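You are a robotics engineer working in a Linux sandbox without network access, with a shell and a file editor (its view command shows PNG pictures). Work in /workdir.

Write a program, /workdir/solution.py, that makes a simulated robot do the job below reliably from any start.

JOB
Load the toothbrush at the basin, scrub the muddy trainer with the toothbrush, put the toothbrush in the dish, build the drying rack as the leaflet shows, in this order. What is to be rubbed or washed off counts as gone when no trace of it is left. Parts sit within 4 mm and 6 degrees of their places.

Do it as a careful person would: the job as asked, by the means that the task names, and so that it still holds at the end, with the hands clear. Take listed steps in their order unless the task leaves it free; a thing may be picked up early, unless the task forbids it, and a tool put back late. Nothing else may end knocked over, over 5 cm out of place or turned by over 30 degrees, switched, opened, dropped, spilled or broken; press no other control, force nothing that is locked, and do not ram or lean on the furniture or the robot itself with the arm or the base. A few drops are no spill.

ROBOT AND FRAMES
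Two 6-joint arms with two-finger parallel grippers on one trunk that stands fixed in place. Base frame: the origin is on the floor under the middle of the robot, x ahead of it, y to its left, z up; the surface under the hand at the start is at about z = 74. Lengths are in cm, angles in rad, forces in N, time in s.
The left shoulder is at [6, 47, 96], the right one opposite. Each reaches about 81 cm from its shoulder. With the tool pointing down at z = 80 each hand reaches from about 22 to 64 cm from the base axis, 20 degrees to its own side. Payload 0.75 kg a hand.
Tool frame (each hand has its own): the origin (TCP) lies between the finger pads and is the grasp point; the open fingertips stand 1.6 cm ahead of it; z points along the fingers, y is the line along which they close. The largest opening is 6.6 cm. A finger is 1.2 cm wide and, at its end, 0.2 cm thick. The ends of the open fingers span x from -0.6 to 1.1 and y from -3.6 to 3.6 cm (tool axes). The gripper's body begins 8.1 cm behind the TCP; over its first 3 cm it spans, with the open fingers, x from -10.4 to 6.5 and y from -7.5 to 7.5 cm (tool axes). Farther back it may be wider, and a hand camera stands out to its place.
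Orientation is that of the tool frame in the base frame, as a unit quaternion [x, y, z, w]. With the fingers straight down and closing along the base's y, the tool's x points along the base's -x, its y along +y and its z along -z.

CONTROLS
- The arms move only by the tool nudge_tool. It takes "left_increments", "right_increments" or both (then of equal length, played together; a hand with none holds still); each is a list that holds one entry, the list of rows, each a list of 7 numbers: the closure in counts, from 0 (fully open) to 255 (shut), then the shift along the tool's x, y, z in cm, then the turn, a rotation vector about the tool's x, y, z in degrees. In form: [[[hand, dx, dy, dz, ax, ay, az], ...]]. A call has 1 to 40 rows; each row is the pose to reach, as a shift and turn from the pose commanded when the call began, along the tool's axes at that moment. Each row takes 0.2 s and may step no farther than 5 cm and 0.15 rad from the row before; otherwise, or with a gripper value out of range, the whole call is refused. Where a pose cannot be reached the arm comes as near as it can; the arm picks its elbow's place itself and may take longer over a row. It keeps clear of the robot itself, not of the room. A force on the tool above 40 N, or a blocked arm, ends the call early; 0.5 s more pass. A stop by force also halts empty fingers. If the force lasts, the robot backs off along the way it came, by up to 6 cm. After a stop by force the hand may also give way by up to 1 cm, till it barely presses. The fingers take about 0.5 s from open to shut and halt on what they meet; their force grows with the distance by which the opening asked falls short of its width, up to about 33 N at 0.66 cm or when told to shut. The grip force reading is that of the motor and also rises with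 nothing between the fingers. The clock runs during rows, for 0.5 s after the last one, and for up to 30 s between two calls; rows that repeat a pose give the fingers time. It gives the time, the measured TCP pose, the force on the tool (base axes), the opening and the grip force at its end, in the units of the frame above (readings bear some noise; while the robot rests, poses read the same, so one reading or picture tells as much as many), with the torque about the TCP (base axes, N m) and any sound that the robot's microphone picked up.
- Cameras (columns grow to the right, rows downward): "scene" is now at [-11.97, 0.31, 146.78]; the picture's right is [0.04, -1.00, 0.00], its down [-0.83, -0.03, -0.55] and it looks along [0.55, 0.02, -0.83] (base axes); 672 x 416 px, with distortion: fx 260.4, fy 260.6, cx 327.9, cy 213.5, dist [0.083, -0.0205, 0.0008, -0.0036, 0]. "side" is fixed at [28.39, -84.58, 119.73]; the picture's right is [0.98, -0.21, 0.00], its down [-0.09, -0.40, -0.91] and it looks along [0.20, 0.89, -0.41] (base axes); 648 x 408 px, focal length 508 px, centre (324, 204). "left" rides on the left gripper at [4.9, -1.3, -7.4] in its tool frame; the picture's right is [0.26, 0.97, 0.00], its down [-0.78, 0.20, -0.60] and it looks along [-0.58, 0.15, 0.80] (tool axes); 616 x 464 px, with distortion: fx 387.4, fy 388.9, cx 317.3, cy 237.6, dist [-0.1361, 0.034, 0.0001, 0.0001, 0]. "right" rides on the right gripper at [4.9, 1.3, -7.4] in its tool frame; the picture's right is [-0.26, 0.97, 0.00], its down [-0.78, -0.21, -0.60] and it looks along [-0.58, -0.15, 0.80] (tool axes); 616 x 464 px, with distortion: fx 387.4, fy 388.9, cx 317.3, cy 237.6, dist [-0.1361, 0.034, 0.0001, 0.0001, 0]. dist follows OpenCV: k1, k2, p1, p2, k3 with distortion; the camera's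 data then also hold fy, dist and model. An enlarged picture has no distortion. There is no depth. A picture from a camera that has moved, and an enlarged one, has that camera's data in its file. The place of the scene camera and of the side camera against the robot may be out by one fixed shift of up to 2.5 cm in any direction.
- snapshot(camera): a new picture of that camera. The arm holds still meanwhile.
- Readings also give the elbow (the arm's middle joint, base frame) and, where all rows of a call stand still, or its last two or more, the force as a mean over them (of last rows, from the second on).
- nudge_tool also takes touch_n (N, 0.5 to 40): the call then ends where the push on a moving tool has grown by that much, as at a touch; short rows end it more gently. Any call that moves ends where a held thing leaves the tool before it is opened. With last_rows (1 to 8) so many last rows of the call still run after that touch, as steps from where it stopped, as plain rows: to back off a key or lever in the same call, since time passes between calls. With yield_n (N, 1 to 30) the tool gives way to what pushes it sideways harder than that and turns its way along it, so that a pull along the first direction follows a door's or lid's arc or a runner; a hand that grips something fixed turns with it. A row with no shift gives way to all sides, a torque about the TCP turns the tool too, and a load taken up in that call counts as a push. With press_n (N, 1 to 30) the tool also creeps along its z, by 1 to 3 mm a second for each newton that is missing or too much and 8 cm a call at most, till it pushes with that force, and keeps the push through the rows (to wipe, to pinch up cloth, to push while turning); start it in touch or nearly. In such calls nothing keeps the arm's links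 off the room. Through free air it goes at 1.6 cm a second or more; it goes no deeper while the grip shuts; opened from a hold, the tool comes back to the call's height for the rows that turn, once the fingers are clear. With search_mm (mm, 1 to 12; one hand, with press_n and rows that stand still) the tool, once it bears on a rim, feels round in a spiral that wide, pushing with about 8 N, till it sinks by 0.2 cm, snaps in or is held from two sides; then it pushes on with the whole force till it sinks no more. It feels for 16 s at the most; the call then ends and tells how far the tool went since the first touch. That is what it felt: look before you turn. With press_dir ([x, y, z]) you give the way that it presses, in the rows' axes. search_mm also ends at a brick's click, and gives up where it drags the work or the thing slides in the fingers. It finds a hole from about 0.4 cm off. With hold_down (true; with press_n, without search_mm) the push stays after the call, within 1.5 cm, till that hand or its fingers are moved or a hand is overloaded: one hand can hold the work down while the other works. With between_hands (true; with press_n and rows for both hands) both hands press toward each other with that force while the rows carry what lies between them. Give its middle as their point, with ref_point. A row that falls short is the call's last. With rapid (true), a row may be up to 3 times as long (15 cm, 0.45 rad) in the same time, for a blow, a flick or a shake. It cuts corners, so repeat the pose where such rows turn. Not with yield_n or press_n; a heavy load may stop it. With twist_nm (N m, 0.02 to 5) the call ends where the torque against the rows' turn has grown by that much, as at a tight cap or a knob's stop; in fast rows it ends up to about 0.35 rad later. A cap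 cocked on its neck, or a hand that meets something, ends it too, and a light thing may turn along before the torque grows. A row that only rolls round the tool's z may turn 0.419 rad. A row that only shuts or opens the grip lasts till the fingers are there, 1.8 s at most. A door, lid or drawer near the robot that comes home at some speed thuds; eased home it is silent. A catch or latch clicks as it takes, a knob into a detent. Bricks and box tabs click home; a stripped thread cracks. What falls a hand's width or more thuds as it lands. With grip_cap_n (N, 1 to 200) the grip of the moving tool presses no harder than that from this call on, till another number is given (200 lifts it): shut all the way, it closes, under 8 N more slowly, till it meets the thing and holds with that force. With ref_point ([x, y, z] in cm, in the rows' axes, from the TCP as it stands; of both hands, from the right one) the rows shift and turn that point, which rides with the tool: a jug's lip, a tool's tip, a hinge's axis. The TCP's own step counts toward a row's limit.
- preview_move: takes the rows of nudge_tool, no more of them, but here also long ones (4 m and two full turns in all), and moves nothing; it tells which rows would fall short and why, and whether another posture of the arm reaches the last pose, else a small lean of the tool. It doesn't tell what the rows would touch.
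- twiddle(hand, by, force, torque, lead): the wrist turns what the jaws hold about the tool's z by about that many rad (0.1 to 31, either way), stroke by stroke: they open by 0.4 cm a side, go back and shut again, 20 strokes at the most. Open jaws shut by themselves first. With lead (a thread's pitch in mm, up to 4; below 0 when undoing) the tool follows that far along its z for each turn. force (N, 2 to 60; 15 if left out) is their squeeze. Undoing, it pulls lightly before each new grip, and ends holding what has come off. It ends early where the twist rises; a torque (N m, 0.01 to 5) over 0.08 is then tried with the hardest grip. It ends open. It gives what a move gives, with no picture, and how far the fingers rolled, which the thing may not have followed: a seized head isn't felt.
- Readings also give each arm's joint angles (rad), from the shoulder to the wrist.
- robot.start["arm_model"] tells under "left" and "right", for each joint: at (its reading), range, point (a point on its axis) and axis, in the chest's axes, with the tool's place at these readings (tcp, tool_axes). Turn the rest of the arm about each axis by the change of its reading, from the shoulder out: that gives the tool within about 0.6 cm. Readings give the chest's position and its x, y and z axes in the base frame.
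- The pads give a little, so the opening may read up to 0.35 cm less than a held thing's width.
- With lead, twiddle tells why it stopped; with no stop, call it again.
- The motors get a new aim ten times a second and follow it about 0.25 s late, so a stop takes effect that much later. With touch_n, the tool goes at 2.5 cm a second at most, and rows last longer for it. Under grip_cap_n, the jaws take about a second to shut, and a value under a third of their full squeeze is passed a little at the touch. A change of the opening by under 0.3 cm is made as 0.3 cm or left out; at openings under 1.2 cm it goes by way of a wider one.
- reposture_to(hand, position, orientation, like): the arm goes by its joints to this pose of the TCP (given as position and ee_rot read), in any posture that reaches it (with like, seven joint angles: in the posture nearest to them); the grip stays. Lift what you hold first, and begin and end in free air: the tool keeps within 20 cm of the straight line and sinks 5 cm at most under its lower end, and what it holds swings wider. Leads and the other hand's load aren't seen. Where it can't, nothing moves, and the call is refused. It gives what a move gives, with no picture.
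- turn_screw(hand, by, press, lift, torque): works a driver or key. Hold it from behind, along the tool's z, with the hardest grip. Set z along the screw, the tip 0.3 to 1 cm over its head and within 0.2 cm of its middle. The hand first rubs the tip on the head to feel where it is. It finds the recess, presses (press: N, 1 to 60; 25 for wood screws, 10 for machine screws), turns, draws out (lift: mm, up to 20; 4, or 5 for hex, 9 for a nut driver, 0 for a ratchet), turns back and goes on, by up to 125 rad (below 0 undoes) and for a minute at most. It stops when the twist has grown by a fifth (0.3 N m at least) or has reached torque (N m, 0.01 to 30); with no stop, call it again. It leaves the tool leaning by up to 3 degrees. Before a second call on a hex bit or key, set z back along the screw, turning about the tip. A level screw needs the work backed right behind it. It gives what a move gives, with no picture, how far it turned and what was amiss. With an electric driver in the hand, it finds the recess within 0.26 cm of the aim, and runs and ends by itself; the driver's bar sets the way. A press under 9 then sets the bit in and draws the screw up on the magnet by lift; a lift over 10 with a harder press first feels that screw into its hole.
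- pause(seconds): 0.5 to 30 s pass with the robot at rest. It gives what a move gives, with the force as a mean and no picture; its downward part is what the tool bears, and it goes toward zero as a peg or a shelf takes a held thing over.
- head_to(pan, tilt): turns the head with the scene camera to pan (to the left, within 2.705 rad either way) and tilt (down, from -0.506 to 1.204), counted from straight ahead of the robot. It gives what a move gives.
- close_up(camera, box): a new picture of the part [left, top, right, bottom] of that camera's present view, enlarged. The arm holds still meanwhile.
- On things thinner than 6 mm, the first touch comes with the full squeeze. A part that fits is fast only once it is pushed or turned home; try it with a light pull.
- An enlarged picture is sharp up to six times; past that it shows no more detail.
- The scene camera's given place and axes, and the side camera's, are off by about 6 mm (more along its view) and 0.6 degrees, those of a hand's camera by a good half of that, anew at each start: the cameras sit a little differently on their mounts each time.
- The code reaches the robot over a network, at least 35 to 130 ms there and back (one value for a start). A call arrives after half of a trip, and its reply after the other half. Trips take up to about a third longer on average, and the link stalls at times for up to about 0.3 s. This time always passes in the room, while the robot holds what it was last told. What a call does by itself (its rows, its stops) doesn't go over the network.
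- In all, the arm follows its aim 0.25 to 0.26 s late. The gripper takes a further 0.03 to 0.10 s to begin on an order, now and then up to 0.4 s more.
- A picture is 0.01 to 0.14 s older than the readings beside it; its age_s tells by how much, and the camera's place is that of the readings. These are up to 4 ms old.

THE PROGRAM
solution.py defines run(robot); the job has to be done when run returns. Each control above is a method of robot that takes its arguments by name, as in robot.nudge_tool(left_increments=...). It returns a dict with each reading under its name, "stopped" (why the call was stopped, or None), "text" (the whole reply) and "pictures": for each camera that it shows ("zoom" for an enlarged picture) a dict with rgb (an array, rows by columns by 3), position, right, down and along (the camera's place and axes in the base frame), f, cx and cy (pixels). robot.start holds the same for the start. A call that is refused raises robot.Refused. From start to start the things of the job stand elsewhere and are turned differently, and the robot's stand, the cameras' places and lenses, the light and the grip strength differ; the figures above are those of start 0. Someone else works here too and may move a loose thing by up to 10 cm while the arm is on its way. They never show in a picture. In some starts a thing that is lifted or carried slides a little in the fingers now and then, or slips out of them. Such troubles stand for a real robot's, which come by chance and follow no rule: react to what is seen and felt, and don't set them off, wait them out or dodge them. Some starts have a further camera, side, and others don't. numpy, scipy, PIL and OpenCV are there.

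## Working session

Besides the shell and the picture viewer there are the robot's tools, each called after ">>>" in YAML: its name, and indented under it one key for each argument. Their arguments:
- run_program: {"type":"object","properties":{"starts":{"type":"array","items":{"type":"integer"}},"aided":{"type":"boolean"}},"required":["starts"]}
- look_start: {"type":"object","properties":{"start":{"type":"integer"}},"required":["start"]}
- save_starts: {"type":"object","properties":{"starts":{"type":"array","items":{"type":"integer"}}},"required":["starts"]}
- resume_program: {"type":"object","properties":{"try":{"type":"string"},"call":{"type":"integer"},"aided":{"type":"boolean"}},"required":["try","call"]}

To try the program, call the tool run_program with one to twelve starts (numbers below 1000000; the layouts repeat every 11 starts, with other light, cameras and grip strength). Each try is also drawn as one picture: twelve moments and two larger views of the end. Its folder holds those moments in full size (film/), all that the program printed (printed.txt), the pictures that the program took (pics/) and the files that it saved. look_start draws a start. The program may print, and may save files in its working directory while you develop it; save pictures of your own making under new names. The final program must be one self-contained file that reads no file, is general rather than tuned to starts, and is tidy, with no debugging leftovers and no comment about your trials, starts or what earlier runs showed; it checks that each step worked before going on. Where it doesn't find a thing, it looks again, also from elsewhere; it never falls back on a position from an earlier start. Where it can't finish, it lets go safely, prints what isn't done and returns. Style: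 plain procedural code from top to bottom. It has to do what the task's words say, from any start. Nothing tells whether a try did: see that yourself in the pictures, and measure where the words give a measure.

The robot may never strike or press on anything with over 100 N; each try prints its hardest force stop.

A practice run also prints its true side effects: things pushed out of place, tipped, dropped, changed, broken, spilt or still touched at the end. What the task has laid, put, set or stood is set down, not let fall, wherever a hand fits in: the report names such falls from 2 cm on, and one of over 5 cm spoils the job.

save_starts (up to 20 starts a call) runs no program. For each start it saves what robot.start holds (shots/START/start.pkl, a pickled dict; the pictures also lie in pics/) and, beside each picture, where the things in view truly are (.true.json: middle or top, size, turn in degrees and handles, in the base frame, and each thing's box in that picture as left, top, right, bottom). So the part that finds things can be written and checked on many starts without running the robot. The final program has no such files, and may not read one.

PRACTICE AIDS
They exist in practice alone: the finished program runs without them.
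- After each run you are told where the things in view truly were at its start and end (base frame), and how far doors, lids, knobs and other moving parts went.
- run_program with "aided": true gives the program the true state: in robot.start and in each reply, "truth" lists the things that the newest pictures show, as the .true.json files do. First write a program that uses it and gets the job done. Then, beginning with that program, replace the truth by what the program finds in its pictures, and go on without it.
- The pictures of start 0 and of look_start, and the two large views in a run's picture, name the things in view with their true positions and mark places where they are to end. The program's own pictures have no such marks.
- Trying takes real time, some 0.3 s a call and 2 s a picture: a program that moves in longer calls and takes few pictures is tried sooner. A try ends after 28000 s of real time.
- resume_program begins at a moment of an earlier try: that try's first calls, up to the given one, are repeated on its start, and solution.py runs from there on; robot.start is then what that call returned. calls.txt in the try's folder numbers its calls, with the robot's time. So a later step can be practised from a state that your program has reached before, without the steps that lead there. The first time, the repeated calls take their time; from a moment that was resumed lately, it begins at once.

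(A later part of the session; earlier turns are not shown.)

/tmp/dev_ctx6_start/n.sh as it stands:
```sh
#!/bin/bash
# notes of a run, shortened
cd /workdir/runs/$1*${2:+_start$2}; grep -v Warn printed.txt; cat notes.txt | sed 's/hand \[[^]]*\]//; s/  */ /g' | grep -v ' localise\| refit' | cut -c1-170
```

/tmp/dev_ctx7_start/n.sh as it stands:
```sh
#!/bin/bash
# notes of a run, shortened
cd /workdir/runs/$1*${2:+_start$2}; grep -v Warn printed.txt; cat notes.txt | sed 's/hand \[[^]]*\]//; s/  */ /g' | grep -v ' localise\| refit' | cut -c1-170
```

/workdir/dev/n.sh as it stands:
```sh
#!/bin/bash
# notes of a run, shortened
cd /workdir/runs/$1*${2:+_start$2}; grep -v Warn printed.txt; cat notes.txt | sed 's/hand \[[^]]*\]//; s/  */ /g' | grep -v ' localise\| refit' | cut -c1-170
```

```bash
cd /workdir/dev; cat p9_carry.py pa_wash.py
```

```text
# ---------------------------------------------------------------- keeping track of the things

LOOSE, FALLEN = np.r_[[0.4] * 3, [3 * DEG] * 3], np.r_[[1.5] * 3, [8 * DEG] * 3]


def spread_of(thing):
    """How a thing may differ from where it is thought to be: flat on its support, unless that is in doubt."""
    return ON_TABLE / 2 if thing['flat'] else LOOSE


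def with_others(world, thing):
    return [thing] + [other for other in known(world) if other is not thing]


def measure(world, thing, spread, more=(), rough=False):
    """Fits the thing to an enlarged picture of the scene and any more views. Tells whether it is there."""
    things, before, views = with_others(world, thing), thing['T'], [scene_view(world, corners_of(thing)), *more]
    if rough:
        roughly(views, things, thing, np.diag(2 * spread ** 2 + 1e-8))
    result = fit(views, things, [(thing, spread)], (6, 4, 3, 3) if thing['kind'] == 'tray' else (20, 14, 8, 5, 3, 3))
    note('measure', thing['name'], gap(before, thing['T']) * U, result['share'][0], int(result['seen'][0]), versus(world, thing, views, things))
    if result['share'][0] < 0.55:
        thing['T'] = before
    return result['share'][0] >= 0.55


def sightings(world, thing, view, lifts):
    """Poses in which the thing's colours are seen in the view, lying higher than usual by each of the lifts.

    Gives each with how well it fits and how far it is over what would bear it.
    """
    plan, top, found = plan_view(view, world['span']), heights(world, [thing], 0), []
    maps = likeness(plan)
    strike_out(plan, maps, with_others(world, thing)[1:] + world['fixtures'], True)
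    for lift in lifts:
        left = {tint: plane.copy() for tint, plane in maps.items()}
        for _ in range(3):
            score, T = spot(plan, left, dict(thing, lying=raised(thing['lying'], lift)))
            if score < 0.15:
                break
            found.append((score, T, above(top, apply(T, thing['skin']))))
            strike_out(plan, left, [dict(thing, T=T)])
    return found


def surroundings(thing, reach):
    """Points over the table, up to so far from where the thing was last; from the middle if it has never been seen."""
    x, y = (45, 0) if thing['T'] is None else corners_of(thing).mean(0)[:2]
    return box(np.clip(x + np.linspace(-reach, reach, 7), 20, 80), y + np.linspace(-reach, reach, 7), [TABLE + 3])


def search(world, thing, more=()):
    """Searches for a thing that isn't where it was: lying flat, and, given more views, across other things too."""
    before, table = thing['T'], dict(insole=[-1.6], brush=[-1.3]).get(thing['kind'], [])
    views = [world['view'], scene_view(world, surroundings(thing, 22)), *more]
    for flat in (True, False)[:1 + bool(more)]:
        found = [(score, T) for view in views
                 for score, T, over in sightings(world, thing, view, [0] + table if flat else (1.5, 5, 9, 16))
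                 if (-0.9 < over < 0.6 if flat else -6 < over < 3)]
        for score, thing['T'] in sorted(found, key=lambda pair: -pair[0])[:5]:
            note('search', thing['name'], flat, score, thing['T'][:3, 3])
            if thing['kind'] == 'tray':
                seat_tray([scene_view(world, corners_of(thing))], thing)
            if measure(world, thing, ON_TABLE if flat else FALLEN, more, thing['kind'] != 'tray'):
                thing.update(flat=flat, lost=False, searches=0)
                return
    thing.update(T=before, lost=True)


def look_around(world, marks):
    """Views of these points from the hands' cameras."""
    views = []
    for arm in world['arms'].values():
        for T in lookouts(world, arm, marks, 2):
            travel(world, arm, T, 4.0)
            views.append(hand_view(world, arm))
            localise(world, arm, views[-1])
        park(world, arm)
    return views


def review(world):
    """With the arms parked, measures anew whatever looks other than before, and searches for what has gone."""
    view, things = scene_view(world), placed(world)
    change = np.abs(cv2.GaussianBlur(view['image'] - world['view']['image'], (0, 0), 1)).max(-1) * view['valid']
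    owners = paint(view, things)[0] // len(TINTS)
    world['view'] = view
    changed = [thing for number, thing in enumerate(things) if thing['lost'] or (change[owners == number] > 0.08).sum() > 8]
    for thing in changed:
        thing['lost'] = not measure(world, thing, spread_of(thing))
    for thing in changed:
        if thing['lost']:
            search(world, thing)


def at_hand(world, name):
    """The thing of that name; if it is lost, it is first searched for from elsewhere."""
    thing = world['things'][name]
    if thing['lost']:
        thing['searches'] += 1
        more = look_around(world, surroundings(thing, 12 * thing['searches']))
        thing['lost'] = thing['T'] is None or not measure(world, thing, spread_of(thing), more)
        if thing['lost']:
            search(world, thing, more)
    if thing['lost']:
        raise Mishap('the %s is not found' % name)
    return thing


# ---------------------------------------------------------------- taking and leaving

# How far a thing may shift in the fingers (cm) and turn there (degrees), in its own axes.
IN_HAND = dict(brush=(.25, .1, .25, .5, 9, 2), rail=(.25, .25, .25, 7, .5, 7), frame=(.25, .25, .25, 7, 7, 7),
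               insole=(.25, .2, .25, 4, 7, 3), trainer=(0, 0, 0, 0, 0, 0))
SQUEEZE = dict(insole=8)


def play(arm):
    """The covariance of the held thing's pose."""
    T, spread = arm['held']['T'], IN_HAND[arm['held']['kind']] * np.r_[[1] * 3, [DEG] * 3]
    A = np.kron(np.eye(2), T[:3, :3])
    A[:3, 3:] = np.cross(T[:3, :3].T, T[:3, 3] - tool(arm)[:3, 3]).T
    return A @ np.diag(spread ** 2) @ A.T


def look(world, arm, thing):
    """Fits the hand and the thing to the hand's picture and an enlarged one of the scene."""
    held = thing is arm['held']
    spread = play(arm) if held else spread_of(thing)
    views = [hand_view(world, arm), scene_view(world, corners_of(thing))]
    body, before = views[0]['body'], thing['T']
    things = with_others(world, thing)
    pinched = held and thing['kind'] == 'trainer'
    unsure = np.hypot(doubt(arm, arm['q']), np.r_[[0.1] * 3, [0.2 * DEG] * 3])
    for rough in (False, True)[:1 + held]:
        if rough:
            roughly(views, things, thing, 4 * spread)
        result = fit(views, things, [(body, unsure), (thing, spread)], (20, 16, 12, 8, 5, 3, 3), things[pinched:])
        note('look', thing['name'], 'hand', gap(tool(arm), body['T']) * U, 'thing', gap(before, thing['T']) * U, result['share'][0], int(result['seen'][0]), versus(world, thing, views, things))
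        if pinched or result['share'][0] > 0.55 and result['seen'][0] > 100:
            break
        thing['T'], body['T'] = before, tool(arm)
    else:
        thing['lost'] = True
        raise Mishap("the %s isn't seen where it should be" % thing['name'])
    thing['lost'] = False
    arm['looks'].append(dict(q=arm['q'], T=body['T'], cover=result['cover'][:6, :6]))
    calibrate(arm)
    if pinched:
        thing['T'] = tool(arm) @ inverse(arm['grasp'])
    elif held:
        arm['grasp'] = inverse(thing['T']) @ tool(arm)


def pick(world, arm, thing, grasp):
    """Takes the thing and lifts it a little."""
    goal, arm['opening'], world['trying'] = thing['T'] @ grasp['G'], grasp['opening'], (thing, grasp)
    hover = corners_of(thing)[:, 2].max() + 1.5 - apply(goal, finger_points(grasp['opening']))[:, 2].min()
    travel(world, arm, within_reach(arm, backed(goal, hover)))
    look(world, arm, thing)
    goal = thing['T'] @ grasp['G']
    glide(world, arm, backed(goal, hover - 1))
    glide(world, arm, goal, 1.0)
    settle(world, arm, goal, 0.12)
    note('at grasp', gap(tool(arm), goal) * U)
    if length(gap(tool(arm), goal)[:3]) > 0.35:
        raise Mishap("the fingers don't get round the %s" % thing['name'])
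    set_jaws(world, arm, 0, grip_cap_n=SQUEEZE.get(thing['kind'], 200))
    note('width', arm['width'], gap(tool(arm), goal) * U)
    if not 0.4 * grasp['width'] < arm['width'] < grasp['width'] + 0.5:
        set_jaws(world, arm, grasp['opening'])
        thing['lost'] = True
        raise Mishap('the fingers have missed the %s' % thing['name'])
    arm.update(held=thing, held_width=arm['width'], grasp=inverse(thing['T']) @ tool(arm), chosen=grasp,
               source=thing['T'], target=thing['T'])
    thing.update(thing['hanging'])
    lift = 3 if thing['kind'] == 'insole' else 2
    if thing['kind'] == 'frame':
        squaring = np.cross(grasp['G'][:3, 1], np.rint(grasp['G'][:3, 1]))
        arm['grasp'] = pose(grasp['place'], turn(0.7 * squaring)) @ pose(-grasp['place']) @ arm['grasp']
        lift += 10 * length(squaring)
    glide(world, arm, raised(tool(arm), lift), 0.7, False)
    if thing['kind'] != 'trainer':
        look(world, arm, thing)


def let_go(world, arm, T):
    """Opens the fingers on the thing that rests at T, and draws them off it."""
    release(arm)['T'] = T
    set_jaws(world, arm, arm['chosen']['opening'])
    glide(world, arm, backed(tool(arm), 6), 1.0, False)


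def leaving(arm, goal):
    """The tool's pose for the held thing at the goal. Out of reach, the support turns it back to how it was taken."""
    T = goal @ arm['grasp']
    as_taken = pose(T[:3, 3], (goal @ arm['chosen']['G'])[:3, :3])
    return T if ease(arm, T) > min(0.25, ease(arm, as_taken) - 0.08) else as_taken


def put(world, arm, goal, blind=False):
    """Sets the held thing down at the goal."""
    thing, arm['target'] = arm['held'], goal
    low = (corners_of(thing, goal) - corners_of(thing, leaving(arm, goal) @ inverse(arm['grasp'])))[:, 2].max()
    travel(world, arm, within_reach(arm, raised(leaving(arm, goal), 3 + low)), 2.0)
    try:
        look(world, arm, thing)
    except Mishap:
        if not blind:
            raise
    T = leaving(arm, goal)
    glide(world, arm, raised(T, 1.0), 1.0)
    settle(world, arm, raised(T, 0.5), 0.08)
    glide(world, arm, raised(T, -0.15), 0.5, False)
    if tool(arm)[2, 3] > T[2, 3] + 0.3:
        glide(world, arm, raised(T, -0.15), 0.5, False)
    note('down', gap(thing['T'], goal) * U, low)
    let_go(world, arm, goal)


def fit_in(world, arm, goal, depth):
    """Lowers the held part into sockets or forks of that depth; where it catches, lifts it and aims anew."""
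    thing, tray, arm['target'] = arm['held'], world['things']['tray'], goal
    seat = inverse(tray['T']) @ goal
    travel(world, arm, within_reach(arm, raised(goal @ arm['grasp'], depth + 2.5)), 2.0)
    for x, y in ((0, 0), (0, 0), (0, 0.15), (0, -0.15), (0.15, 0), (-0.15, 0), (0, 0.3), (0, -0.3)):
        look(world, arm, thing)
        goal = tray['T'] @ pose([x, y, 0]) @ seat
        settle(world, arm, raised(goal @ arm['grasp'], depth + 0.4), 0.15)
        look(world, arm, thing)
        settle(world, arm, raised(goal @ arm['grasp'], depth + 0.35), 0.04)
        note('over', gap(goal, thing['T']) * U)
        glide(world, arm, raised(goal @ arm['grasp'], depth - 0.75), 0.4, False)
        look(world, arm, thing)
        sunk = (corners_of(thing) - corners_of(thing, goal))[:, 2]
        note('entered', gap(goal, thing['T']) * U, sunk.max())
        if sunk.max() < depth - 0.3:
            glide(world, arm, raised(tool(arm), -sunk.mean() - 0.2), 0.5, False)
            note('down', gap(goal, thing['T']) * U)
            let_go(world, arm, tray['T'] @ seat)
            return
        glide(world, arm, raised(tool(arm), 1.8), 0.5, False)
    raise Mishap("the %s doesn't go in" % thing['name'])


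def set_down_here(world, arm):
    thing = arm['held']
    if thing:
        drop = above(heights(world, [thing]), apply(tool(arm), load_points(arm)))
        glide(world, arm, raised(tool(arm), -drop), 0.5, False)
        let_go(world, arm, thing['T'])


def park(world, arm):
    if not arm['parked']:
        travel(world, arm, parking(arm), 4.0)
        swing_to(world, arm, joints_to(arm, parking(arm)))
        arm['parked'] = True


def withdraw(world):
    """Sets down what is held where it came from, and parks the arms."""
    for arm in world['arms'].values():
        if arm['held']:
            put(world, arm, arm['source'], True)
        park(world, arm)


# ---------------------------------------------------------------- washing

BRISTLES = np.array([7.55, 0, -0.75])
TOE = box(np.arange(5.5, 11.1, 0.1), np.arange(-3.0, 3.01, 0.1), [0])[:, :2].reshape(56, 61, 2)


def on_upper(trainer, spots):
    """The points of the trainer's upper over these spots of its own ground plan, in the base frame."""
    rows = np.array([np.interp(spots[:, 0], UPPER[:, 0], column) for column in UPPER.T]).T
    z = [np.interp(trainer['side'] * y, row[2:7], row[9:14]) for y, row in zip(spots[:, 1], rows)]
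    return apply(trainer['T'], np.c_[spots, z])


def find_mud(world, trainer):
    """The spots of the trainer's toe that are browner than its cloth."""
    points = on_upper(trainer, TOE.reshape(-1, 2))
    view = scene_view(world, points)
    pixels = np.float32(project(view, points)).reshape(TOE.shape)
    colours = cv2.GaussianBlur(cv2.remap(view['image'], pixels[..., 0], pixels[..., 1], cv2.INTER_LINEAR), (0, 0), 1.5)
    brown = (colours[..., 0] - colours[..., 2]) / (colours[..., 0] + colours[..., 2] + 1e-6)
    cap = np.linalg.norm((TOE - (8.2, 0)) / (2.0, 2.1), axis=-1) < 1
    if not sample(view['valid'], pixels[cap], False).all():
        raise Mishap("the %s's toe is hidden" % trainer['name'])
    brown -= np.percentile(brown[cap], 10)
    muddy = cap & (brown > 0.12)
    note('mud', int(muddy.sum()), brown[cap].max(), TOE[muddy].mean(0) if muddy.any() else '', mud_picture(world, colours, brown, cap))
    return TOE[muddy]


def dip_poses(world):
    """The brush with its bristles under water and its handle clear of the basin's rim, each pose with its cost."""
    brush = world['things']['toothbrush']
    top, centre = heights(world, [brush], 0.5), world['things']['basin']['T'][:3, 3] + (0, 0, 1.8)
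    found = [(pose(centre + beyond * rz(yaw * DEG)[:, 0], rz(yaw * DEG) @ ry(dip * DEG) @ rx(roll * DEG)) @ pose(-BRISTLES),
              (roll / 70) ** 2 + (yaw / 200) ** 2) for beyond, dip in ((-1.5, 42), (0, 35), (1.8, 29))
             for yaw in range(-120, 121, 15) for roll in range(-48, 49, 12)]
    return [(T, cost) for T, cost in found if above(top, apply(T, brush['skin'])) > 0.3]


def scrub_poses(world, trainer, spot):
    """The brush across the toe with its bristles a little over the spot and its handle clear, each pose with its cost."""
    brush = world['things']['toothbrush']
    point, ahead, behind = apply(inverse(trainer['T']), on_upper(trainer, spot + np.array([[0, 0], [1.2, 0], [-1.2, 0]])))
    sloping = trainer['T'] @ pose(point + (0, 0, 1), ry(np.arctan2(behind[2] - ahead[2], 2.4)))
    top, handle = heights(world, [brush], 1.5), brush['skin'][brush['skin'][:, 0] < 0.5]
    found = [(sloping @ pose(R=rz(side * (90 + more) * DEG) @ ry(4 * DEG)) @ pose(-BRISTLES),
              abs(more) / 60 + 0.1 * (side < 0)) for side in (1, -1) for more in (-15, 0, 15, 30, 45)]
    return [(T, cost) for T, cost in found if above(top, apply(T, handle)) > 1.5]


def dish_poses(world):
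    """The brush in the middle of the dish, resting on its bristles and its tail."""
    return [world['things']['dish']['T'] @ pose([0, 0, 0.85], rz((yaw + more) * DEG) @ ry(-2.3 * DEG))
            for more in (0, -6, 6) for yaw in (0, 180)]


def best_pose(world, arm, G, options, top=None):
    """Of the poses of the brush held by G, with their costs, the best for the arm: its worth and the pose."""
    top = heights(world, [world['things']['toothbrush']]) if top is None else top
    rated = [(worth([comfort(arm, T @ G, 1.6, top)], cost), T) for T, cost in options]
    return max(rated, key=lambda pair: pair[0], default=(-np.inf, None))


def reached(world, arm, options, near=None):
    """The best of these poses for the brush as it is held; if one is given, the nearer to that the better."""
    if near is not None:
        options = [(T, cost + 2 * length(gap(near, T)[3:])) for T, cost in options]
    value, T = best_pose(world, arm, arm['grasp'], options)
    if value == -np.inf:
        raise Mishap("the toothbrush doesn't get there as it is held")
    return T


def brush_hold(world, T, by_head, needs):
    """The worth, arm and grasp of the best hold on the brush at T that reaches a pose in each of the lists."""
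    brush = world['things']['toothbrush']
    top, best = heights(world, [brush]), (-np.inf, None, None)
    for arm, grasp, value in holds(world, brush, T, top):
        total = worth([value], grasp['cost']) if (grasp['place'][0] > 4) == by_head else -np.inf
        for options, least in needs:
            if total > best[0]:
                total += max(best_pose(world, arm, grasp['G'], options, top)[0], least)
        best = max(best, (total, arm, grasp), key=lambda hold: hold[0])
    return best


def load_brush(world):
    """Takes the brush by its handle, holds the bristles under water and lays it back."""
    brush, basin = at_hand(world, 'toothbrush'), at_hand(world, 'basin')
    _, arm, grasp = brush_hold(world, brush['T'], False, [(dip_poses(world), -np.inf)])
    if arm is None:
        raise Mishap('no arm can bring the toothbrush to the basin')
    pick(world, arm, brush, grasp)
    T = reached(world, arm, dip_poses(world))
    travel(world, arm, within_reach(arm, raised(T @ arm['grasp'], 8)))
    look(world, arm, basin)
    look(world, arm, brush)
    goal = reached(world, arm, dip_poses(world), T) @ arm['grasp']
    travel(world, arm, within_reach(arm, raised(goal, 8)), 1.5)
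    glide(world, arm, goal, 1.0)
    take_readings(world, world['robot'].pause(seconds=2))
    look(world, arm, brush)
    world['wet'] = apply(brush['T'], BRISTLES)[2] < TABLE + WATER - 0.6
    note('under water', TABLE + WATER - apply(brush['T'], BRISTLES)[2])
    glide(world, arm, raised(tool(arm), 7), 1.0)
    take_readings(world, world['robot'].pause(seconds=1.5))
    put(world, arm, arm['source'])
    return world['wet']


def stroke(world, arm, trainer, spot, R):
    """Strokes over the spot, the tool turned as R, toward the tip of the toe: that way the trainer isn't pushed off."""
    start, end = on_upper(trainer, spot + np.array([[-1.3, 0], [1.4, 0]])) - R @ apply(inverse(arm['grasp']), BRISTLES)
    places = [start + (0, 0, 0.7), start - (0, 0, 0.35), end - (0, 0, 0.55), end + (0, 0, 0.7)] * 6
    glide(world, arm, pose(start + (0, 0, 1), R), 1.0)
    follow(world, arm, [joints_to(arm, pose(place, R)) for place in places], 1.0, False)
    glide(world, arm, pose(start + (0, 0, 6), R), 1.0, False)


def scrub(world):
    """Takes the wet brush by its head, where it can press, and scrubs till no mud is left, and then a little more."""
    brush, trainer = at_hand(world, 'toothbrush'), at_hand(world, 'right trainer')
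    if world.get('clean'):
        return True
    if not world['wet']:
        load_brush(world)
        return False
    if 'patch' not in world:
        spots = find_mud(world, trainer)
        if not len(spots):
            raise Mishap('no mud is seen on the trainer')
        world['patch'], world['finish'] = spots.mean(0), [(0.7, 0), (0, 0)]
    needs = [(scrub_poses(world, trainer, world['patch']), -np.inf), ([(T, 0) for T in dish_poses(world)], -1)]
    _, arm, grasp = brush_hold(world, brush['T'], True, needs)
    if arm is None:
        raise Mishap('no arm can bring the toothbrush to the trainer')
    pick(world, arm, brush, grasp)
    T = reached(world, arm, scrub_poses(world, trainer, world['patch']))
    travel(world, arm, raised(T @ arm['grasp'], 5))
    for _ in range(10):
        look(world, arm, trainer)
        look(world, arm, brush)
        spots = find_mud(world, trainer)
        if not len(spots) and not world['finish']:
            world['clean'] = True
            value, T = best_pose(world, arm, arm['grasp'], [(T, 0) for T in dish_poses(world)])
            put(world, arm, T if value > -np.inf else arm['source'])
            return True
        bare = apply(arm['grasp'], finger_points(arm['width']))[:, 2].min() - BRISTLES[2]
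        level = leaving(arm, T)
        note('bare', bare, gap(T, brush['T'])[3:] / DEG, gap(grasp['G'], arm['grasp'])[3:] / DEG, gap(T @ arm['grasp'], level)[3:] / DEG)
        if bare < 0.25 or length(gap(T @ arm['grasp'], level)[3:]) > 8 * DEG or length(gap(grasp['G'], arm['grasp'])[3:]) > 18 * DEG:
            break
        spot = spots.mean(0) if len(spots) else world['patch'] + world['finish'].pop()
        stroke(world, arm, trainer, spot, level[:3, :3])
    else:
        world['wet'] = False
    put(world, arm, arm['source'])
    return False
```

```bash
cd /workdir/dev; cat pb_job.py d_aid.py t_dev.py t_hooks.py ed.py score.py r13.py
```

```text
# ---------------------------------------------------------------- the job

DEPTHS = dict(frame=2.4, rail=1.3)
MIDDLES = dict(frame=(0, 0, 8.25), insole=(-4.85, 0, 0))
# The kinds of part that keep a thing from being taken out again.
COVERED_BY = dict(brush=(), trainer=('rail',), frame=('rail',), rail=('insole',), insole=())


def in_order(world):
    """The things to be placed, in the order of the task and the leaflet, each given its place on the tray."""
    things = world['things']
    frames = sorted((things['frame1'], things['frame2']), key=lambda frame: frame['T'][1, 3])
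    rails = sorted((things['rail1'], things['rail2']), key=lambda rail: -rail['T'][1, 3])
    parts = [things['right trainer'], things['left trainer'], *frames, *rails, things['left insole'], things['right insole']]
    places = ((0.12, -5.6, 0.86), (0.12, 5.6, 0.86), (0, -13.2, 0.4), (0, 13.2, 0.4), (6, 0, 16.2), (-6, 0, 16.2),
              (-0.08, 5.6, 16.8), (-0.08, -5.6, 16.8))
    for part, place in zip(parts, places):
        part['place'] = pose(place)
    return [things['toothbrush']] + parts


def goals_of(world, thing):
    """The poses that are alike at the thing's place."""
    if thing['kind'] == 'brush':
        return dish_poses(world)
    T = world['things']['tray']['T'] @ thing['place']
    return [T, T @ pose(R=rz(np.pi))] if thing['kind'] in DEPTHS else [T]


def misplaced(world, thing):
    """How far the thing is from its place, in cm; fifteen degrees count as one. The dish leaves more room."""
    marks = np.array([[0, 0, 0], MIDDLES.get(thing['kind'], (0, 0, 0))])
    return min(max(np.linalg.norm(apply(thing['T'], marks) - apply(goal, marks), axis=1).max(),
                   length(gap(thing['T'], goal)[3:]) / DEG / 15)
               for goal in goals_of(world, thing)) / (5 if thing['kind'] == 'brush' else 1)


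def in_place(world, thing):
    return not thing['lost'] and misplaced(world, thing) < 0.4


def bring(world, thing):
    """Moves the thing once: to its place or to a stopover. Tells whether it was well in its place already."""
    at_hand(world, thing['name'])
    at_hand(world, 'dish' if thing['kind'] == 'brush' else 'tray')
    goals, off = goals_of(world, thing), misplaced(world, thing)
    note('==', thing['name'], 'off by', off, thing['lost'], gap(goals[0], thing['T']) * U)
    if off < (0.3 if thing['kind'] in DEPTHS else min(0.2 + 0.02 * thing['moves'], 0.34)):
        return True
    arm, grasp, T = next_move(world, thing, goals)
    note(arm['hand'], grasp['G'][:3, 3], grasp['G'][:3, 2], T[:3, 3], grasp['drift'] * U)
    final = any(T is goal for goal in goals)
    if final and thing.pop('left by', None) is grasp and off < 0.7:
        grasp['drift'] += 0.4 * gap(T, thing['T']) * (1, 1, 0, 0, 0, 1)
    thing['moves'] += 1
    pick(world, arm, thing, grasp)
    if final and thing['kind'] in DEPTHS:
        fit_in(world, arm, T, DEPTHS[thing['kind']])
    else:
        put(world, arm, moved(T, -final * grasp['drift']))
        thing['left by'] = grasp if final else None
    thing['flat'] = True
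    return False


def blame(world):
    """A grasp that has failed before and fails again is chosen less readily, and so are those like it."""
    if 'trying' in world:
        thing, tried = world.pop('trying')
        for grasp in thing['grasps']:
            step = gap(tried['G'], grasp['G'])
            if length(step[:3]) < 1.5 and length(step[3:]) < 18 * DEG:
                grasp['cost'] += 0.5 * grasp['failed']
                grasp['failed'] = True


def persist(world, step, *arguments):
    """Tries a step till it tells that it is done."""
    for _ in range(12):
        try:
            withdraw(world)
            review(world)
            world.pop('trying', None)
            if step(world, *arguments):
                return True
        except (Mishap, world['robot'].Refused) as mishap:
            print('Trying again:', mishap)
            note('MISHAP', mishap)
            blame(world)
    return False


def build(world, order):
    """Places the things one by one, and puts right what has been disturbed while it can still be reached."""
    for count, thing in enumerate(order):
        if not persist(world, bring, thing) and not in_place(world, thing):
            return
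        for earlier in order[:count]:
            covered = any(other['kind'] in COVERED_BY[earlier['kind']] for other in order[:count + 1])
            if not covered and not in_place(world, earlier):
                persist(world, bring, earlier)
        save_world(world, 'w%d' % (count + 3))


def clear_hands(world):
    """Leaves the hands empty and away from the things. What can't be taken back is set down where it is."""
    for _ in range(4):
        try:
            withdraw(world)
            return
        except (Mishap, world['robot'].Refused):
            for arm in world['arms'].values():
                with contextlib.suppress(Mishap, world['robot'].Refused):
                    set_down_here(world, arm)


def do_job(world, undone):
    """Does the steps in their order, and strikes each off the list of those undone."""
    get_ready(world)
    order = in_order(world)
    save_world(world, 'w0')
    for step in (load_brush, scrub):
        if not persist(world, step):
            return
        del undone[0]
        save_world(world, 'w%d' % (4 - len(undone)))
    build(world, order)
    undone[:] = ['placing the ' + thing['name'] for thing in order if not in_place(world, thing)]


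def run(robot):
    robot = Spy(robot)
    world = new_world(robot)
    undone = ['loading the toothbrush', 'scrubbing the trainer', 'putting the toothbrush in the dish', 'building the rack']
    try:
        do_job(world, undone)
    except (Mishap, robot.Refused) as mishap:
        print('Giving up:', mishap)
    finally:
        clear_hands(world)
        robot.snapshot(camera='scene'); robot.dump()
    print('Not done: ' + ', '.join(undone) if undone else 'All done.')


# ---- development aids
import pickle, time
np.set_printoptions(precision=2, suppress=True, linewidth=200)
def truth_poses(truth):
    out = {}; seen = set()
    for t in truth:
        n = t['name']
        if 'centre' not in t or 'yaw' not in t or (n, tuple(t['centre'])) in seen: continue
        seen.add((n, tuple(t['centre']))); c = np.array(t['centre']); a = t['yaw'] * DEG; g = np.r_[c[:2], TABLE]
        if n == 'rack tray': out['tray'] = pose(g, rz(a + np.pi / 2))
        if n == 'side frame': out['frame' + '12'['frame1' in out]] = pose(c, rz(a - np.pi / 2) @ rx(np.pi / 2)) @ pose([0, 0, -8.25])
        if n == 'cross rail': out['rail' + '12'['rail1' in out]] = pose(c, rz(a + np.pi / 2))
        if 'washed insole' in n: out[n.split()[0] + ' insole'] = pose(c, rz(a)) @ pose([4.85, -(.3 if 'left' in n else -.3), -.2])
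        if 'trainer' in n: out['left trainer' if 'washed' in n else 'right trainer'] = pose(g, rz(a))
        if n == 'toothbrush': out['toothbrush'] = pose(c + [0, 0, .03], rz(a))
        if n == 'basin': out['basin'] = pose(g)
        if n == 'dish': out['dish'] = pose(g, rz(a + np.pi / 2))
    return out
NOTES = []; T0 = time.time()
def note(*a):
    line_ = ' '.join(('%.2f' % x if isinstance(x, float) else str(x)) for x in a)
    NOTES.append(line_)
    with open('notes.txt', 'a') as f: f.write('%4d ' % (time.time() - T0) + line_ + '\n')
class Spy:
    """records every call for offline replay"""
    def __init__(self, robot):
        self.r = robot; self.start = robot.start; self.Refused = robot.Refused; self.log = [('start', {}, dict(robot.start))]; self.truth = robot.start.get('truth')
    def __getattr__(self, n):
        f = getattr(self.r, n)
        def g(**k):
            r = f(**k); self.log.append((n, k, dict(r))); self.last = r; return r
        return g
    def dump(self): pickle.dump(self.log, open('log.pkl', 'wb'))
def save_world(world, name):
    pickle.dump({k: v for k, v in world.items() if k != 'robot'}, open(name + '.pkl', 'wb'))
    note('saved', name, 'after call', len(world['robot'].log) - 1)
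U = np.array([1, 1, 1, 57.3, 57.3, 57.3])
LOOKS = []
def versus(world, thing, views, things):
    """saves the overlay and compares with the truth"""
    ims = []
    for v in views:
        im = np.clip(215 * np.maximum(v['image'], 0) ** .75, 0, 255).astype(np.uint8); im[~v['valid']] //= 2
        p = outline(v, things, 5.0)
        if p is not None:
            off, f = find_borders(v, p, 3)
            for q, o, ff in zip(p['pixel'], off, f): cv2.circle(im, tuple(np.int32(np.rint(q * 8))), 7, (0, 255, 0) if ff and abs(o) < 1.8 else (255, 0, 0), -1, cv2.LINE_AA, 3)
        ims.append(cv2.resize(im, (int(im.shape[1] * 416 / im.shape[0]), 416), interpolation=cv2.INTER_AREA))
    n = world.get('calls', 0) + len(world['robot'].log) - 1
    cv2.imwrite('look_%03d.jpg' % n, np.hstack(ims)[:, :, ::-1])
    ts = [t for r in world['robot'].log[-len(views):] if r != 0 for t in r[2].get('truth', []) if 'centre' in t and t['name'] == TRUE_NAME(thing['name'])]
    tr = [t for r in world['robot'].log if r != 0 for t in r[2].get('truth', []) if t['name'] == 'rack tray']
    if not ts or not tr: return '#%d' % n
    c = centre_of(thing) - np.r_[world['things']['tray']['T'][:2, 3] - tr[-1]['centre'][:2], 0]; t = min(ts, key=lambda t: length(c - t['centre']))
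    return '#%d err %s yaw %.1f/%s tilt %.1f/%s' % (n, c - t['centre'], heading(thing['T']) / DEG, t.get('yaw'), np.arccos(min(thing['T'][2, 2], 1)) / DEG, t.get('tilt'))
def TRUE_NAME(name):
    return {'right trainer': 'muddy trainer', 'left trainer': 'washed trainer', 'left insole': 'left washed insole', 'right insole': 'right washed insole'}.get(name, 'side frame' if 'frame' in name else 'cross rail' if 'rail' in name else name)
def centre_of(thing):
    return apply(thing['T'], {'trainer': (0, 0, 5.3), 'frame': (0, 0, 8.25), 'insole': (-4.85, .3 * thing['side'], .2)}.get(thing['kind'], (0, 0, 0)))
def save_world(world, name):
    n = world.get('calls', 0) + len(world['robot'].log) - 1
    pickle.dump(dict({k: v for k, v in world.items() if k != 'robot'}, calls=n), open(name + '.pkl', 'wb'))
    note('saved', name, 'after call', n)
plain_in_order = in_order
def in_order(world):
    order = plain_in_order(world); world['order'] = [t['name'] for t in order]; return order
def load_world(robot, run, name):
    world = pickle.load(open('/workdir/runs/%s/%s.pkl' % (run, name), 'rb')); world['robot'] = robot
    fresh = new_things()
    world.setdefault('wet', True); world.setdefault('random', np.random.default_rng(0)); world.setdefault('span', (-45, 55))
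    if world['fixtures'] and not isinstance(world['fixtures'][0], dict):
        w0 = pickle.load(open('/workdir/runs/%s/w0.pkl' % run, 'rb')); w0['fixtures'] = []; w0['span'] = table_span(w0['view']); add_fixtures(w0); world['fixtures'], world['span'] = w0['fixtures'], w0['span']
    for n, t in world['things'].items():
        t['shape'] = fresh[n]['shape']; prepare(t)
        for k, v in fresh[n].items(): t.setdefault(k, v)
    return world
def slim(world):
    w = {k: v for k, v in world.items() if k not in ('robot', 'view')}
    w['things'] = {n: {k: v for k, v in t.items() if k not in ('grasps', 'shape', 'skin', 'hanging', 'resting')} for n, t in world['things'].items()}
    w['arms'] = {h: dict(a, held=a['held'] and w['things'][a['held']['name']]) for h, a in world['arms'].items()}
    w['scene'] = dict(world['scene'], lens=dict(world['scene']['lens'], rgb=np.zeros(world['scene']['lens']['rgb'].shape[:2] + (0,))))
    return w
plain_look = look
def look(world, arm, thing, *a, **k):
    if 'offline_look' not in world['robot'].__dict__:
        n = len(world['robot'].log) - 1
        pickle.dump((slim(world), arm['hand'], thing['name'], a, k, n), open('look_%03d.pkl' % (n + 2 + world.get('calls', 0)), 'wb'))
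    return plain_look(world, arm, thing, *a, **k)
def mud_picture(world, colours, brown, cap):
    n = world.get('calls', 0) + len(world['robot'].log) - 1
    a = np.clip(300 * np.maximum(colours, 0) ** .75, 0, 255); b = np.repeat(np.clip(brown * 600, 0, 255)[..., None], 3, 2); b[~cap, 2] = 120; b[cap & (brown > .12), 1:] = 0
    cv2.imwrite('mud_%03d.png' % n, cv2.resize(np.uint8(np.vstack([a[::-1, ::-1], b[::-1, ::-1]])), None, fx=3, fy=3)[:, :, ::-1])
    return '#%d' % n
RESUME = ('027_start19', 'w7')
HOOK = 'drops_b'
if RESUME:
  def run(robot):
    robot = Spy(robot)
    try:
        world = load_world(robot, *RESUME); k = int(RESUME[1][1:])
        order = [world['things'][n] for n in world['order']]
        if HOOK: globals()[HOOK](world)
        if k < 1: persist(world, load_brush)
        if k < 2: persist(world, scrub)
        build(world, order[:STOP])
        print([t['name'] for t in order[:STOP] if not in_place(world, t)])
        clear_hands(world); robot.snapshot(camera='scene')
    finally: robot.dump()
STOP = 9
# deliberate drops, to practise the recovery
DROPS = []
plain_fit_in, plain_put = fit_in, put
def drop_if_due(world, arm):
    thing = arm['held']
    if DROPS and DROPS[0][0] in thing['name']:
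        _, place, R = DROPS.pop(0)
        T = world['things']['tray']['T'] @ pose(place, R) @ thing['lying']
        T = max((T, T @ pose(R=rz(np.pi)) if thing['kind'] == 'rail' else T), key=lambda T: ease(arm, T @ arm['grasp']))
        travel(world, arm, within_reach(arm, T @ arm['grasp']))
        note('DROPPING', thing['name'], thing['T'][:3, 3])
        set_jaws(world, arm, OPEN)
        raise Mishap('the %s has slipped out of the fingers' % release(arm)['name'])
def fit_in(world, arm, goal, depth):
    arm['target'] = goal; drop_if_due(world, arm); plain_fit_in(world, arm, goal, depth)
def put(world, arm, goal, blind=False):
    arm['target'] = goal; drop_if_due(world, arm); plain_put(world, arm, goal, blind)
def drops_a(world):
    DROPS.extend([('frame', (0, -5, 16), rz(20 * DEG))])
def drops_b(world):
    DROPS.extend([('rail', (0, -17, 22), rz(20 * DEG)), ('insole', (18, -24, 12), rz(25 * DEG))])
def sub(f,a,b,n=1):
    s=open(f).read(); assert a in s,(f,a); open(f,'w').write(s.replace(a,b,n))
def swap(f,start,end,new):
    s=open(f).read(); a=s.index(start); b=s.index(end,a) if end else len(s); open(f,'w').write(s[:a]+new+s[b:])
import pickle,sys,glob,numpy as np
np.set_printoptions(precision=2,suppress=True,linewidth=200)
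def score(truth):
    T={}
    for t in truth:
        if 'centre' in t: T.setdefault(t['name'],[]).append(t)
    tr=T['rack tray'][0]; fr=sorted(T.get('side frame',[]),key=lambda t:t['centre'][1])
    a=np.radians(tr['yaw']+90)
    if len(fr)==2 and fr[0]['centre'][2]>82 and fr[1]['centre'][2]>82:
        d=np.subtract(fr[1]['centre'],fr[0]['centre']); a=np.clip(np.arctan2(-d[0],d[1]),a-.009,a+.009)
    R=np.array([[np.cos(a),-np.sin(a),0],[np.sin(a),np.cos(a),0],[0,0,1]]); o=np.r_[tr['centre'][:2],74]
    goals={'muddy trainer':[(0,-5.6,6.17)],'washed trainer':[(0,5.6,6.17)],'side frame':[(0,13.2,8.62),(0,-13.2,8.62)],'cross rail':[(6,0,16.2),(-6,0,16.2)],'left washed insole':[(-4.8,5.82,17)],'right washed insole':[(-4.8,-5.82,17)]}
    out=[];worst=0
    for n,g in goals.items():
        for t in T.get(n,[]):
            e=min((R.T@(t['centre']-o)-x for x in g),key=np.linalg.norm); worst=max(worst,np.linalg.norm(e))
            out.append('%s(%+.1f %+.1f %+d)'%(n[0]+n.split()[-1][0],e[0],e[1],round((t['yaw']-np.degrees(a)+45)%90-45)))
    if 'toothbrush' in T and 'dish' in T:
        b=T['toothbrush'][0]; d=[x for x in T['dish']][0]; out.append('brush %.1f z%.1f'%(np.hypot(*np.subtract(b['centre'],d['centre'])[:2]),b['centre'][2]))
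    return 'worst %.2f n=%d '%(worst,len(out))+' '.join(out)
if __name__=='__main__':
  for d in sorted(glob.glob('/workdir/runs/%s*'%sys.argv[1])):
    log=pickle.load(open(d+'/log.pkl','rb'))
    try: print(d[14:],score([r for n,k,r in log if n=='snapshot' and k['camera']=='scene'][-1]['truth']))
    except Exception as e: print(d,repr(e))
exec(open('/workdir/dev/replay.py').read())
class R0: log=[0]
def world_of(run,name):
    return load_world(R0,run,name)
if __name__=='__main__':
  for run in ('027_start13','027_start14'):
    w=world_of(run,'w6'); th=w['things']['frame2']; goals=goals_of(w,th)
    print(run, th['T'][:3,3], [a['errors']*np.r_[[57]*6,1,1,1,57,57] for a in w['arms'].values()])
    top=heights(w,[th])
    here=holds(w,th,th['T'],top)
    for a,g,v in here[:12]: print(' here',a['hand'],g['G'][:3,3],g['G'][:3,2],g['final'],round(v,2))
    print(len(here))
    among=[(a,g) for a in w['arms'].values() for g in th['grasps'] if g['final']]
    for goal in goals:
        there=holds(w,th,goal,top,among); print('there',len(there),[(a['hand'],round(v,2)) for a,g,v in there[:4]])
    st=stopovers(w,th,goals[0]); print('stopovers',len(st))
    for T in st[::max(len(st)//12,1)]: print('   ',apply(T,[0,0,8.25]),T[:2,2])
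```

```bash
cd /workdir/dev; ./n.sh 031 19 | tail -70; ls /workdir/runs/031_start19 | grep -v look_ ; ls /workdir/runs/027_start19 | grep -v look_; cat replay.py
```

```text
 346 measure rail2 [ 0.1 -0.04 0. 0. 0. -0.02] 0.98 1377 #505 err [-0. -0.07 0. ] yaw -1.7/88.0 tilt 0.0/1
 346 == rail2 off by 0.10 False [ 0.1 -0.04 -0. -0. -0. -0.02]
 346 saved w9 after call 505
 347 == left insole off by 41.00 False [ -8.42 -37.14 -15.2 -0. -0. -5.44]
 347 move left insole -0.84
 347 right [-2.53 0.15 0.56] [ 0.09 0. -1. ] [40.01 0.55 90.8 ] [0. 0. 0. 0. 0. 0.]
 352 look left insole thing [ 0. -0.01 0. -0. 0. -0.06] 1.00 1360 #509 err [0.08 0.06 0. ] yaw -7.2/-7.0 tilt 0.0/0
 354 at grasp [-0.02 -0.01 -0.03 -0.26 0.15 0.27]
 356 width 5.88 [-0.08 -0.03 -0.05 -0.19 0.48 0.07]
 360 look left insole thing [ 0.06 0.1 0.13 -0.76 -0.51 -0.01] 1.00 891 #516 err [0.04 0.06 0.02] yaw -7.5/-8.0 tilt 1.0/0
 363 DROPPING left insole [ 58.86 -19.4 87.96]
 364 MISHAP the left insole has slipped out of the fingers
 369 measure rail1 [ 0. -0. 0. 0. -0. 0.] 1.00 1354 #522 err [-0. -0.05 -0. ] yaw -1.7/88.0 tilt 0.0/99
 370 measure left insole [-0.69 -0.02 -0. -0. -0. 1.73] 0.13 926 #523 err [-19.67 22.12 16.8 ] yaw 0.1/23.0 tilt 0.0/0
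 372 search left insole True 0.83 [ 58.75 -19.5 74. ]
 374 measure left insole [-0.08 -0.15 0. -0. 0. 0.1 ] 0.83 913 #525 err [-0.04 0.02 0. ] yaw 23.1/23.0 tilt 0.0/0
 374 == left insole off by 40.32 False [ 16.95 -30.25 -16.8 0. 0. 24.77]
 374 move left insole -1.82
 374 right [-2.93 0.15 1.79] [ 0.26 0. -0.97] [40.05 2.05 90.8 ] [0. 0. 0. 0. 0. 0.]
 379 look left insole thing [ 0. 0.01 0. -0. -0. 0.01] 0.91 1502 #528 err [-0.04 0.04 0. ] yaw 23.1/23.0 tilt 0.0/0
 381 at grasp [ 0.01 0.07 0.07 0.07 -0.06 0.1 ]
 387 width 0.00 [ 0.26 -0.07 0.21 0.23 -0.52 -0.08]
 387 MISHAP the fingers have missed the left insole
 392 measure rail1 [ 0. 0. 0. 0. -0. -0.] 1.00 1344 #537 err [ 0. -0.05 -0. ] yaw -1.7/88.0 tilt 0.0/99
 393 measure left insole [ 0.44 -0.21 0. 0. -0. -0.69] 0.13 928 #538 err [-7.42 -3.52 0. ] yaw 22.4/21.0 tilt 0.0/0
 417 measure left insole [ 1.31 0.39 0. -0. 0. 1.34] 0.15 2234 #552 err [-6.49 -3.08 0. ] yaw 24.4/21.0 tilt 0.0/0
 429 search left insole False 0.46 [ 50.57 -11.45 91.6 ]
 438 measure left insole [-5.03 2.73 7.31 28.84 -5.97 10.77] 0.39 1041 #554 err [-20.75 7.32 23.63] yaw 25.4/21.0 tilt 29.4/0
 438 search left insole False 0.40 [ 50.95 -11.45 91.6 ]
 442 measure left insole [-5.33 2.58 7.24 28.83 -6.34 12.43] 0.39 1049 #555 err [-20.73 7.26 23.61] yaw 24.2/21.0 tilt 29.5/0
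 442 search left insole False 0.16 [ 25.14 -33.22 84.6 ]
 446 measure left insole [ 7.94 -5.45 -10.01 22.96 1.68 -10.86] 0.00 0 #556 err [-33.44 -19.34 1.17] yaw -14.9/21.0 tilt 23.0/0
 446 MISHAP the left insole is not found
 448 measure left insole [ 0.43 -0.22 0. 0. -0. -0.49] 0.12 923 #558 err [-7.42 -3.54 0. ] yaw 22.6/21.0 tilt 0.0/0
 472 measure left insole [ 1.07 0.24 0. 0. -0. -0.96] 0.16 1887 #572 err [-6.79 -3.04 0. ] yaw 22.1/21.0 tilt 0.0/0
 478 search left insole True 0.16 [ 21.5 -55.5 74. ]
 483 measure left insole [-3.03 0.54 -0. -0. 0. -3.81] 0.00 0 #574 err [-43.36 -32.21 -0. ] yaw -87.8/21.0 tilt 0.0/0
 490 search left insole False 0.46 [ 50.57 -11.45 91.6 ]
 498 measure left insole [-11.47 0.8 7.02 16.04 25.66 -13.49] 0.35 1182 #575 err [-27.22 6.81 26.47] yaw 8.4/21.0 tilt 30.2/0
 498 search left insole False 0.40 [ 50.95 -11.45 91.6 ]
 502 measure left insole [-10.8 1.57 7.45 14.98 28.88 -14.61] 0.21 1143 #576 err [-26.01 7.89 27.25] yaw 4.7/21.0 tilt 32.4/0
 502 search left insole False 0.16 [ 25.14 -33.22 84.6 ]
 506 measure left insole [ 6.27 -4.53 -8.29 21.78 2.83 -5.2 ] 0.68 162 #577 err [-35.24 -18.88 2.87] yaw -9.2/21.0 tilt 22.0/0
 506 == left insole off by 51.52 False [-10.32 -48.35 -14.49 21.7 3.46 -8.5 ]
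 506 move left insole -inf
 506 MISHAP no arm can bring the left insole to its place
 507 == left insole off by 51.52 False [-10.32 -48.35 -14.49 21.7 3.46 -8.5 ]
 507 move left insole -inf
 507 MISHAP no arm can bring the left insole to its place
 508 == left insole off by 51.52 False [-10.32 -48.35 -14.49 21.7 3.46 -8.5 ]
 508 move left insole -inf
 508 MISHAP no arm can bring the left insole to its place
 509 == left insole off by 51.52 False [-10.32 -48.35 -14.49 21.7 3.46 -8.5 ]
 509 move left insole -inf
 509 MISHAP no arm can bring the left insole to its place
 510 == left insole off by 51.52 False [-10.32 -48.35 -14.49 21.7 3.46 -8.5 ]
 510 move left insole -inf
 510 MISHAP no arm can bring the left insole to its place
 510 == left insole off by 51.52 False [-10.32 -48.35 -14.49 21.7 3.46 -8.5 ]
 511 move left insole -inf
 511 MISHAP no arm can bring the left insole to its place
 511 == left insole off by 51.52 False [-10.32 -48.35 -14.49 21.7 3.46 -8.5 ]
 511 move left insole -inf
 511 MISHAP no arm can bring the left insole to its place
 512 == left insole off by 51.52 False [-10.32 -48.35 -14.49 21.7 3.46 -8.5 ]
 512 move left insole -inf
 512 MISHAP no arm can bring the left insole to its place
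 513 == left insole off by 51.52 False [-10.32 -48.35 -14.49 21.7 3.46 -8.5 ]
 513 move left insole -inf
 513 MISHAP no arm can bring the left insole to its place
calls.txt
film
film.png
log.pkl
notes.txt
pics
printed.txt
solution.py
w3.pkl
w4.pkl
w5.pkl
w6.pkl
w7.pkl
w8.pkl
w9.pkl
calls.txt
film
film.png
log.pkl
mud_136.png
mud_157.png
mud_166.png
mud_175.png
mud_184.png
mud_193.png
mud_202.png
notes.txt
pics
printed.txt
solution.py
w0.pkl
w1.pkl
w10.pkl
w11.pkl
w2.pkl
w3.pkl
w4.pkl
w5.pkl
w6.pkl
w7.pkl
w8.pkl
w9.pkl
exec(open('/workdir/dev/dv2.py').read())
class Replay:
    class Refused(Exception): pass
    def __init__(s, run):
        s.log0 = pickle.load(open('/workdir/runs/%s/log.pkl' % run, 'rb')); s.start = s.log0[0][2]; s.k = 0; s.log=[0]
    def __getattr__(s, n):
        def g(**k):
            s.k += 1; s.log.append(0)
            name, kw, r = s.log0[s.k]
            assert name == n, (s.k, name, n)
            return r
        return g
def note(*a): print(' '.join(('%.2f' % x if isinstance(x, float) else str(x)) for x in a))
def truth_of(reply, name):
    key={'right trainer':'muddy trainer','left trainer':'washed trainer','left insole':'left washed insole','right insole':'right washed insole'}.get(name, 'side frame' if 'frame' in name else 'cross rail' if 'rail' in name else name)
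    return [t for t in reply.get('truth',[]) if t['name']==key and 'centre' in t]
def centre_of(thing):
    c={'trainer':(0,0,5.3),'frame':(0,0,8.25),'insole':(-4.85,.3*thing['side'],.2),'brush':(0,0,0)}.get(thing['kind'],(0,0,0))
    return apply(thing['T'],c)
FORMS={}
def relook(run,n,log=None):
    world,hand,name,a,k,at=pickle.load(open('/workdir/runs/%s/look_%03d.pkl'%(run,n),'rb'))
    R=Replay.__new__(Replay); R.log0=log or pickle.load(open('/workdir/runs/%s/log.pkl'%run,'rb')); R.k=at; R.log=[0]*(at+1); R.offline_look=1
    world['robot']=R; fresh=new_things()
    for m,t in world['things'].items():
        if m not in FORMS: FORMS[m]=fresh[m]; prepare(FORMS[m])
        for key in ('hanging','resting','grasps'): t[key]=FORMS[m][key]
        t.update(t['hanging' if any(a['held'] is t for a in world['arms'].values()) else 'resting'])
    return world,world['arms'][hand],world['things'][name],a,k
def against_truth(world,thing):
    R=world['robot']; c=centre_of(thing)
    ts=truth_of(R.log0[R.k][2],thing['name'])+truth_of(R.log0[R.k-1][2],thing['name']); tr=truth_of(R.log0[R.k][2],'rack tray')+truth_of(R.start if 'start' in R.__dict__ else R.log0[0][2],'rack tray')
    if not ts: return 'no truth'
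    g=np.r_[world['things']['tray']['T'][:2,3]-tr[0]['centre'][:2],0] if tr else 0
    t=min(ts,key=lambda t:length(c-t['centre']))
    return 'err %s yaw %.1f/%s tilt %.1f/%s'%(c-g-t['centre'],heading(thing['T'])/DEG,t.get('yaw'),np.arccos(thing['T'][2,2])/DEG,t.get('tilt'))
```

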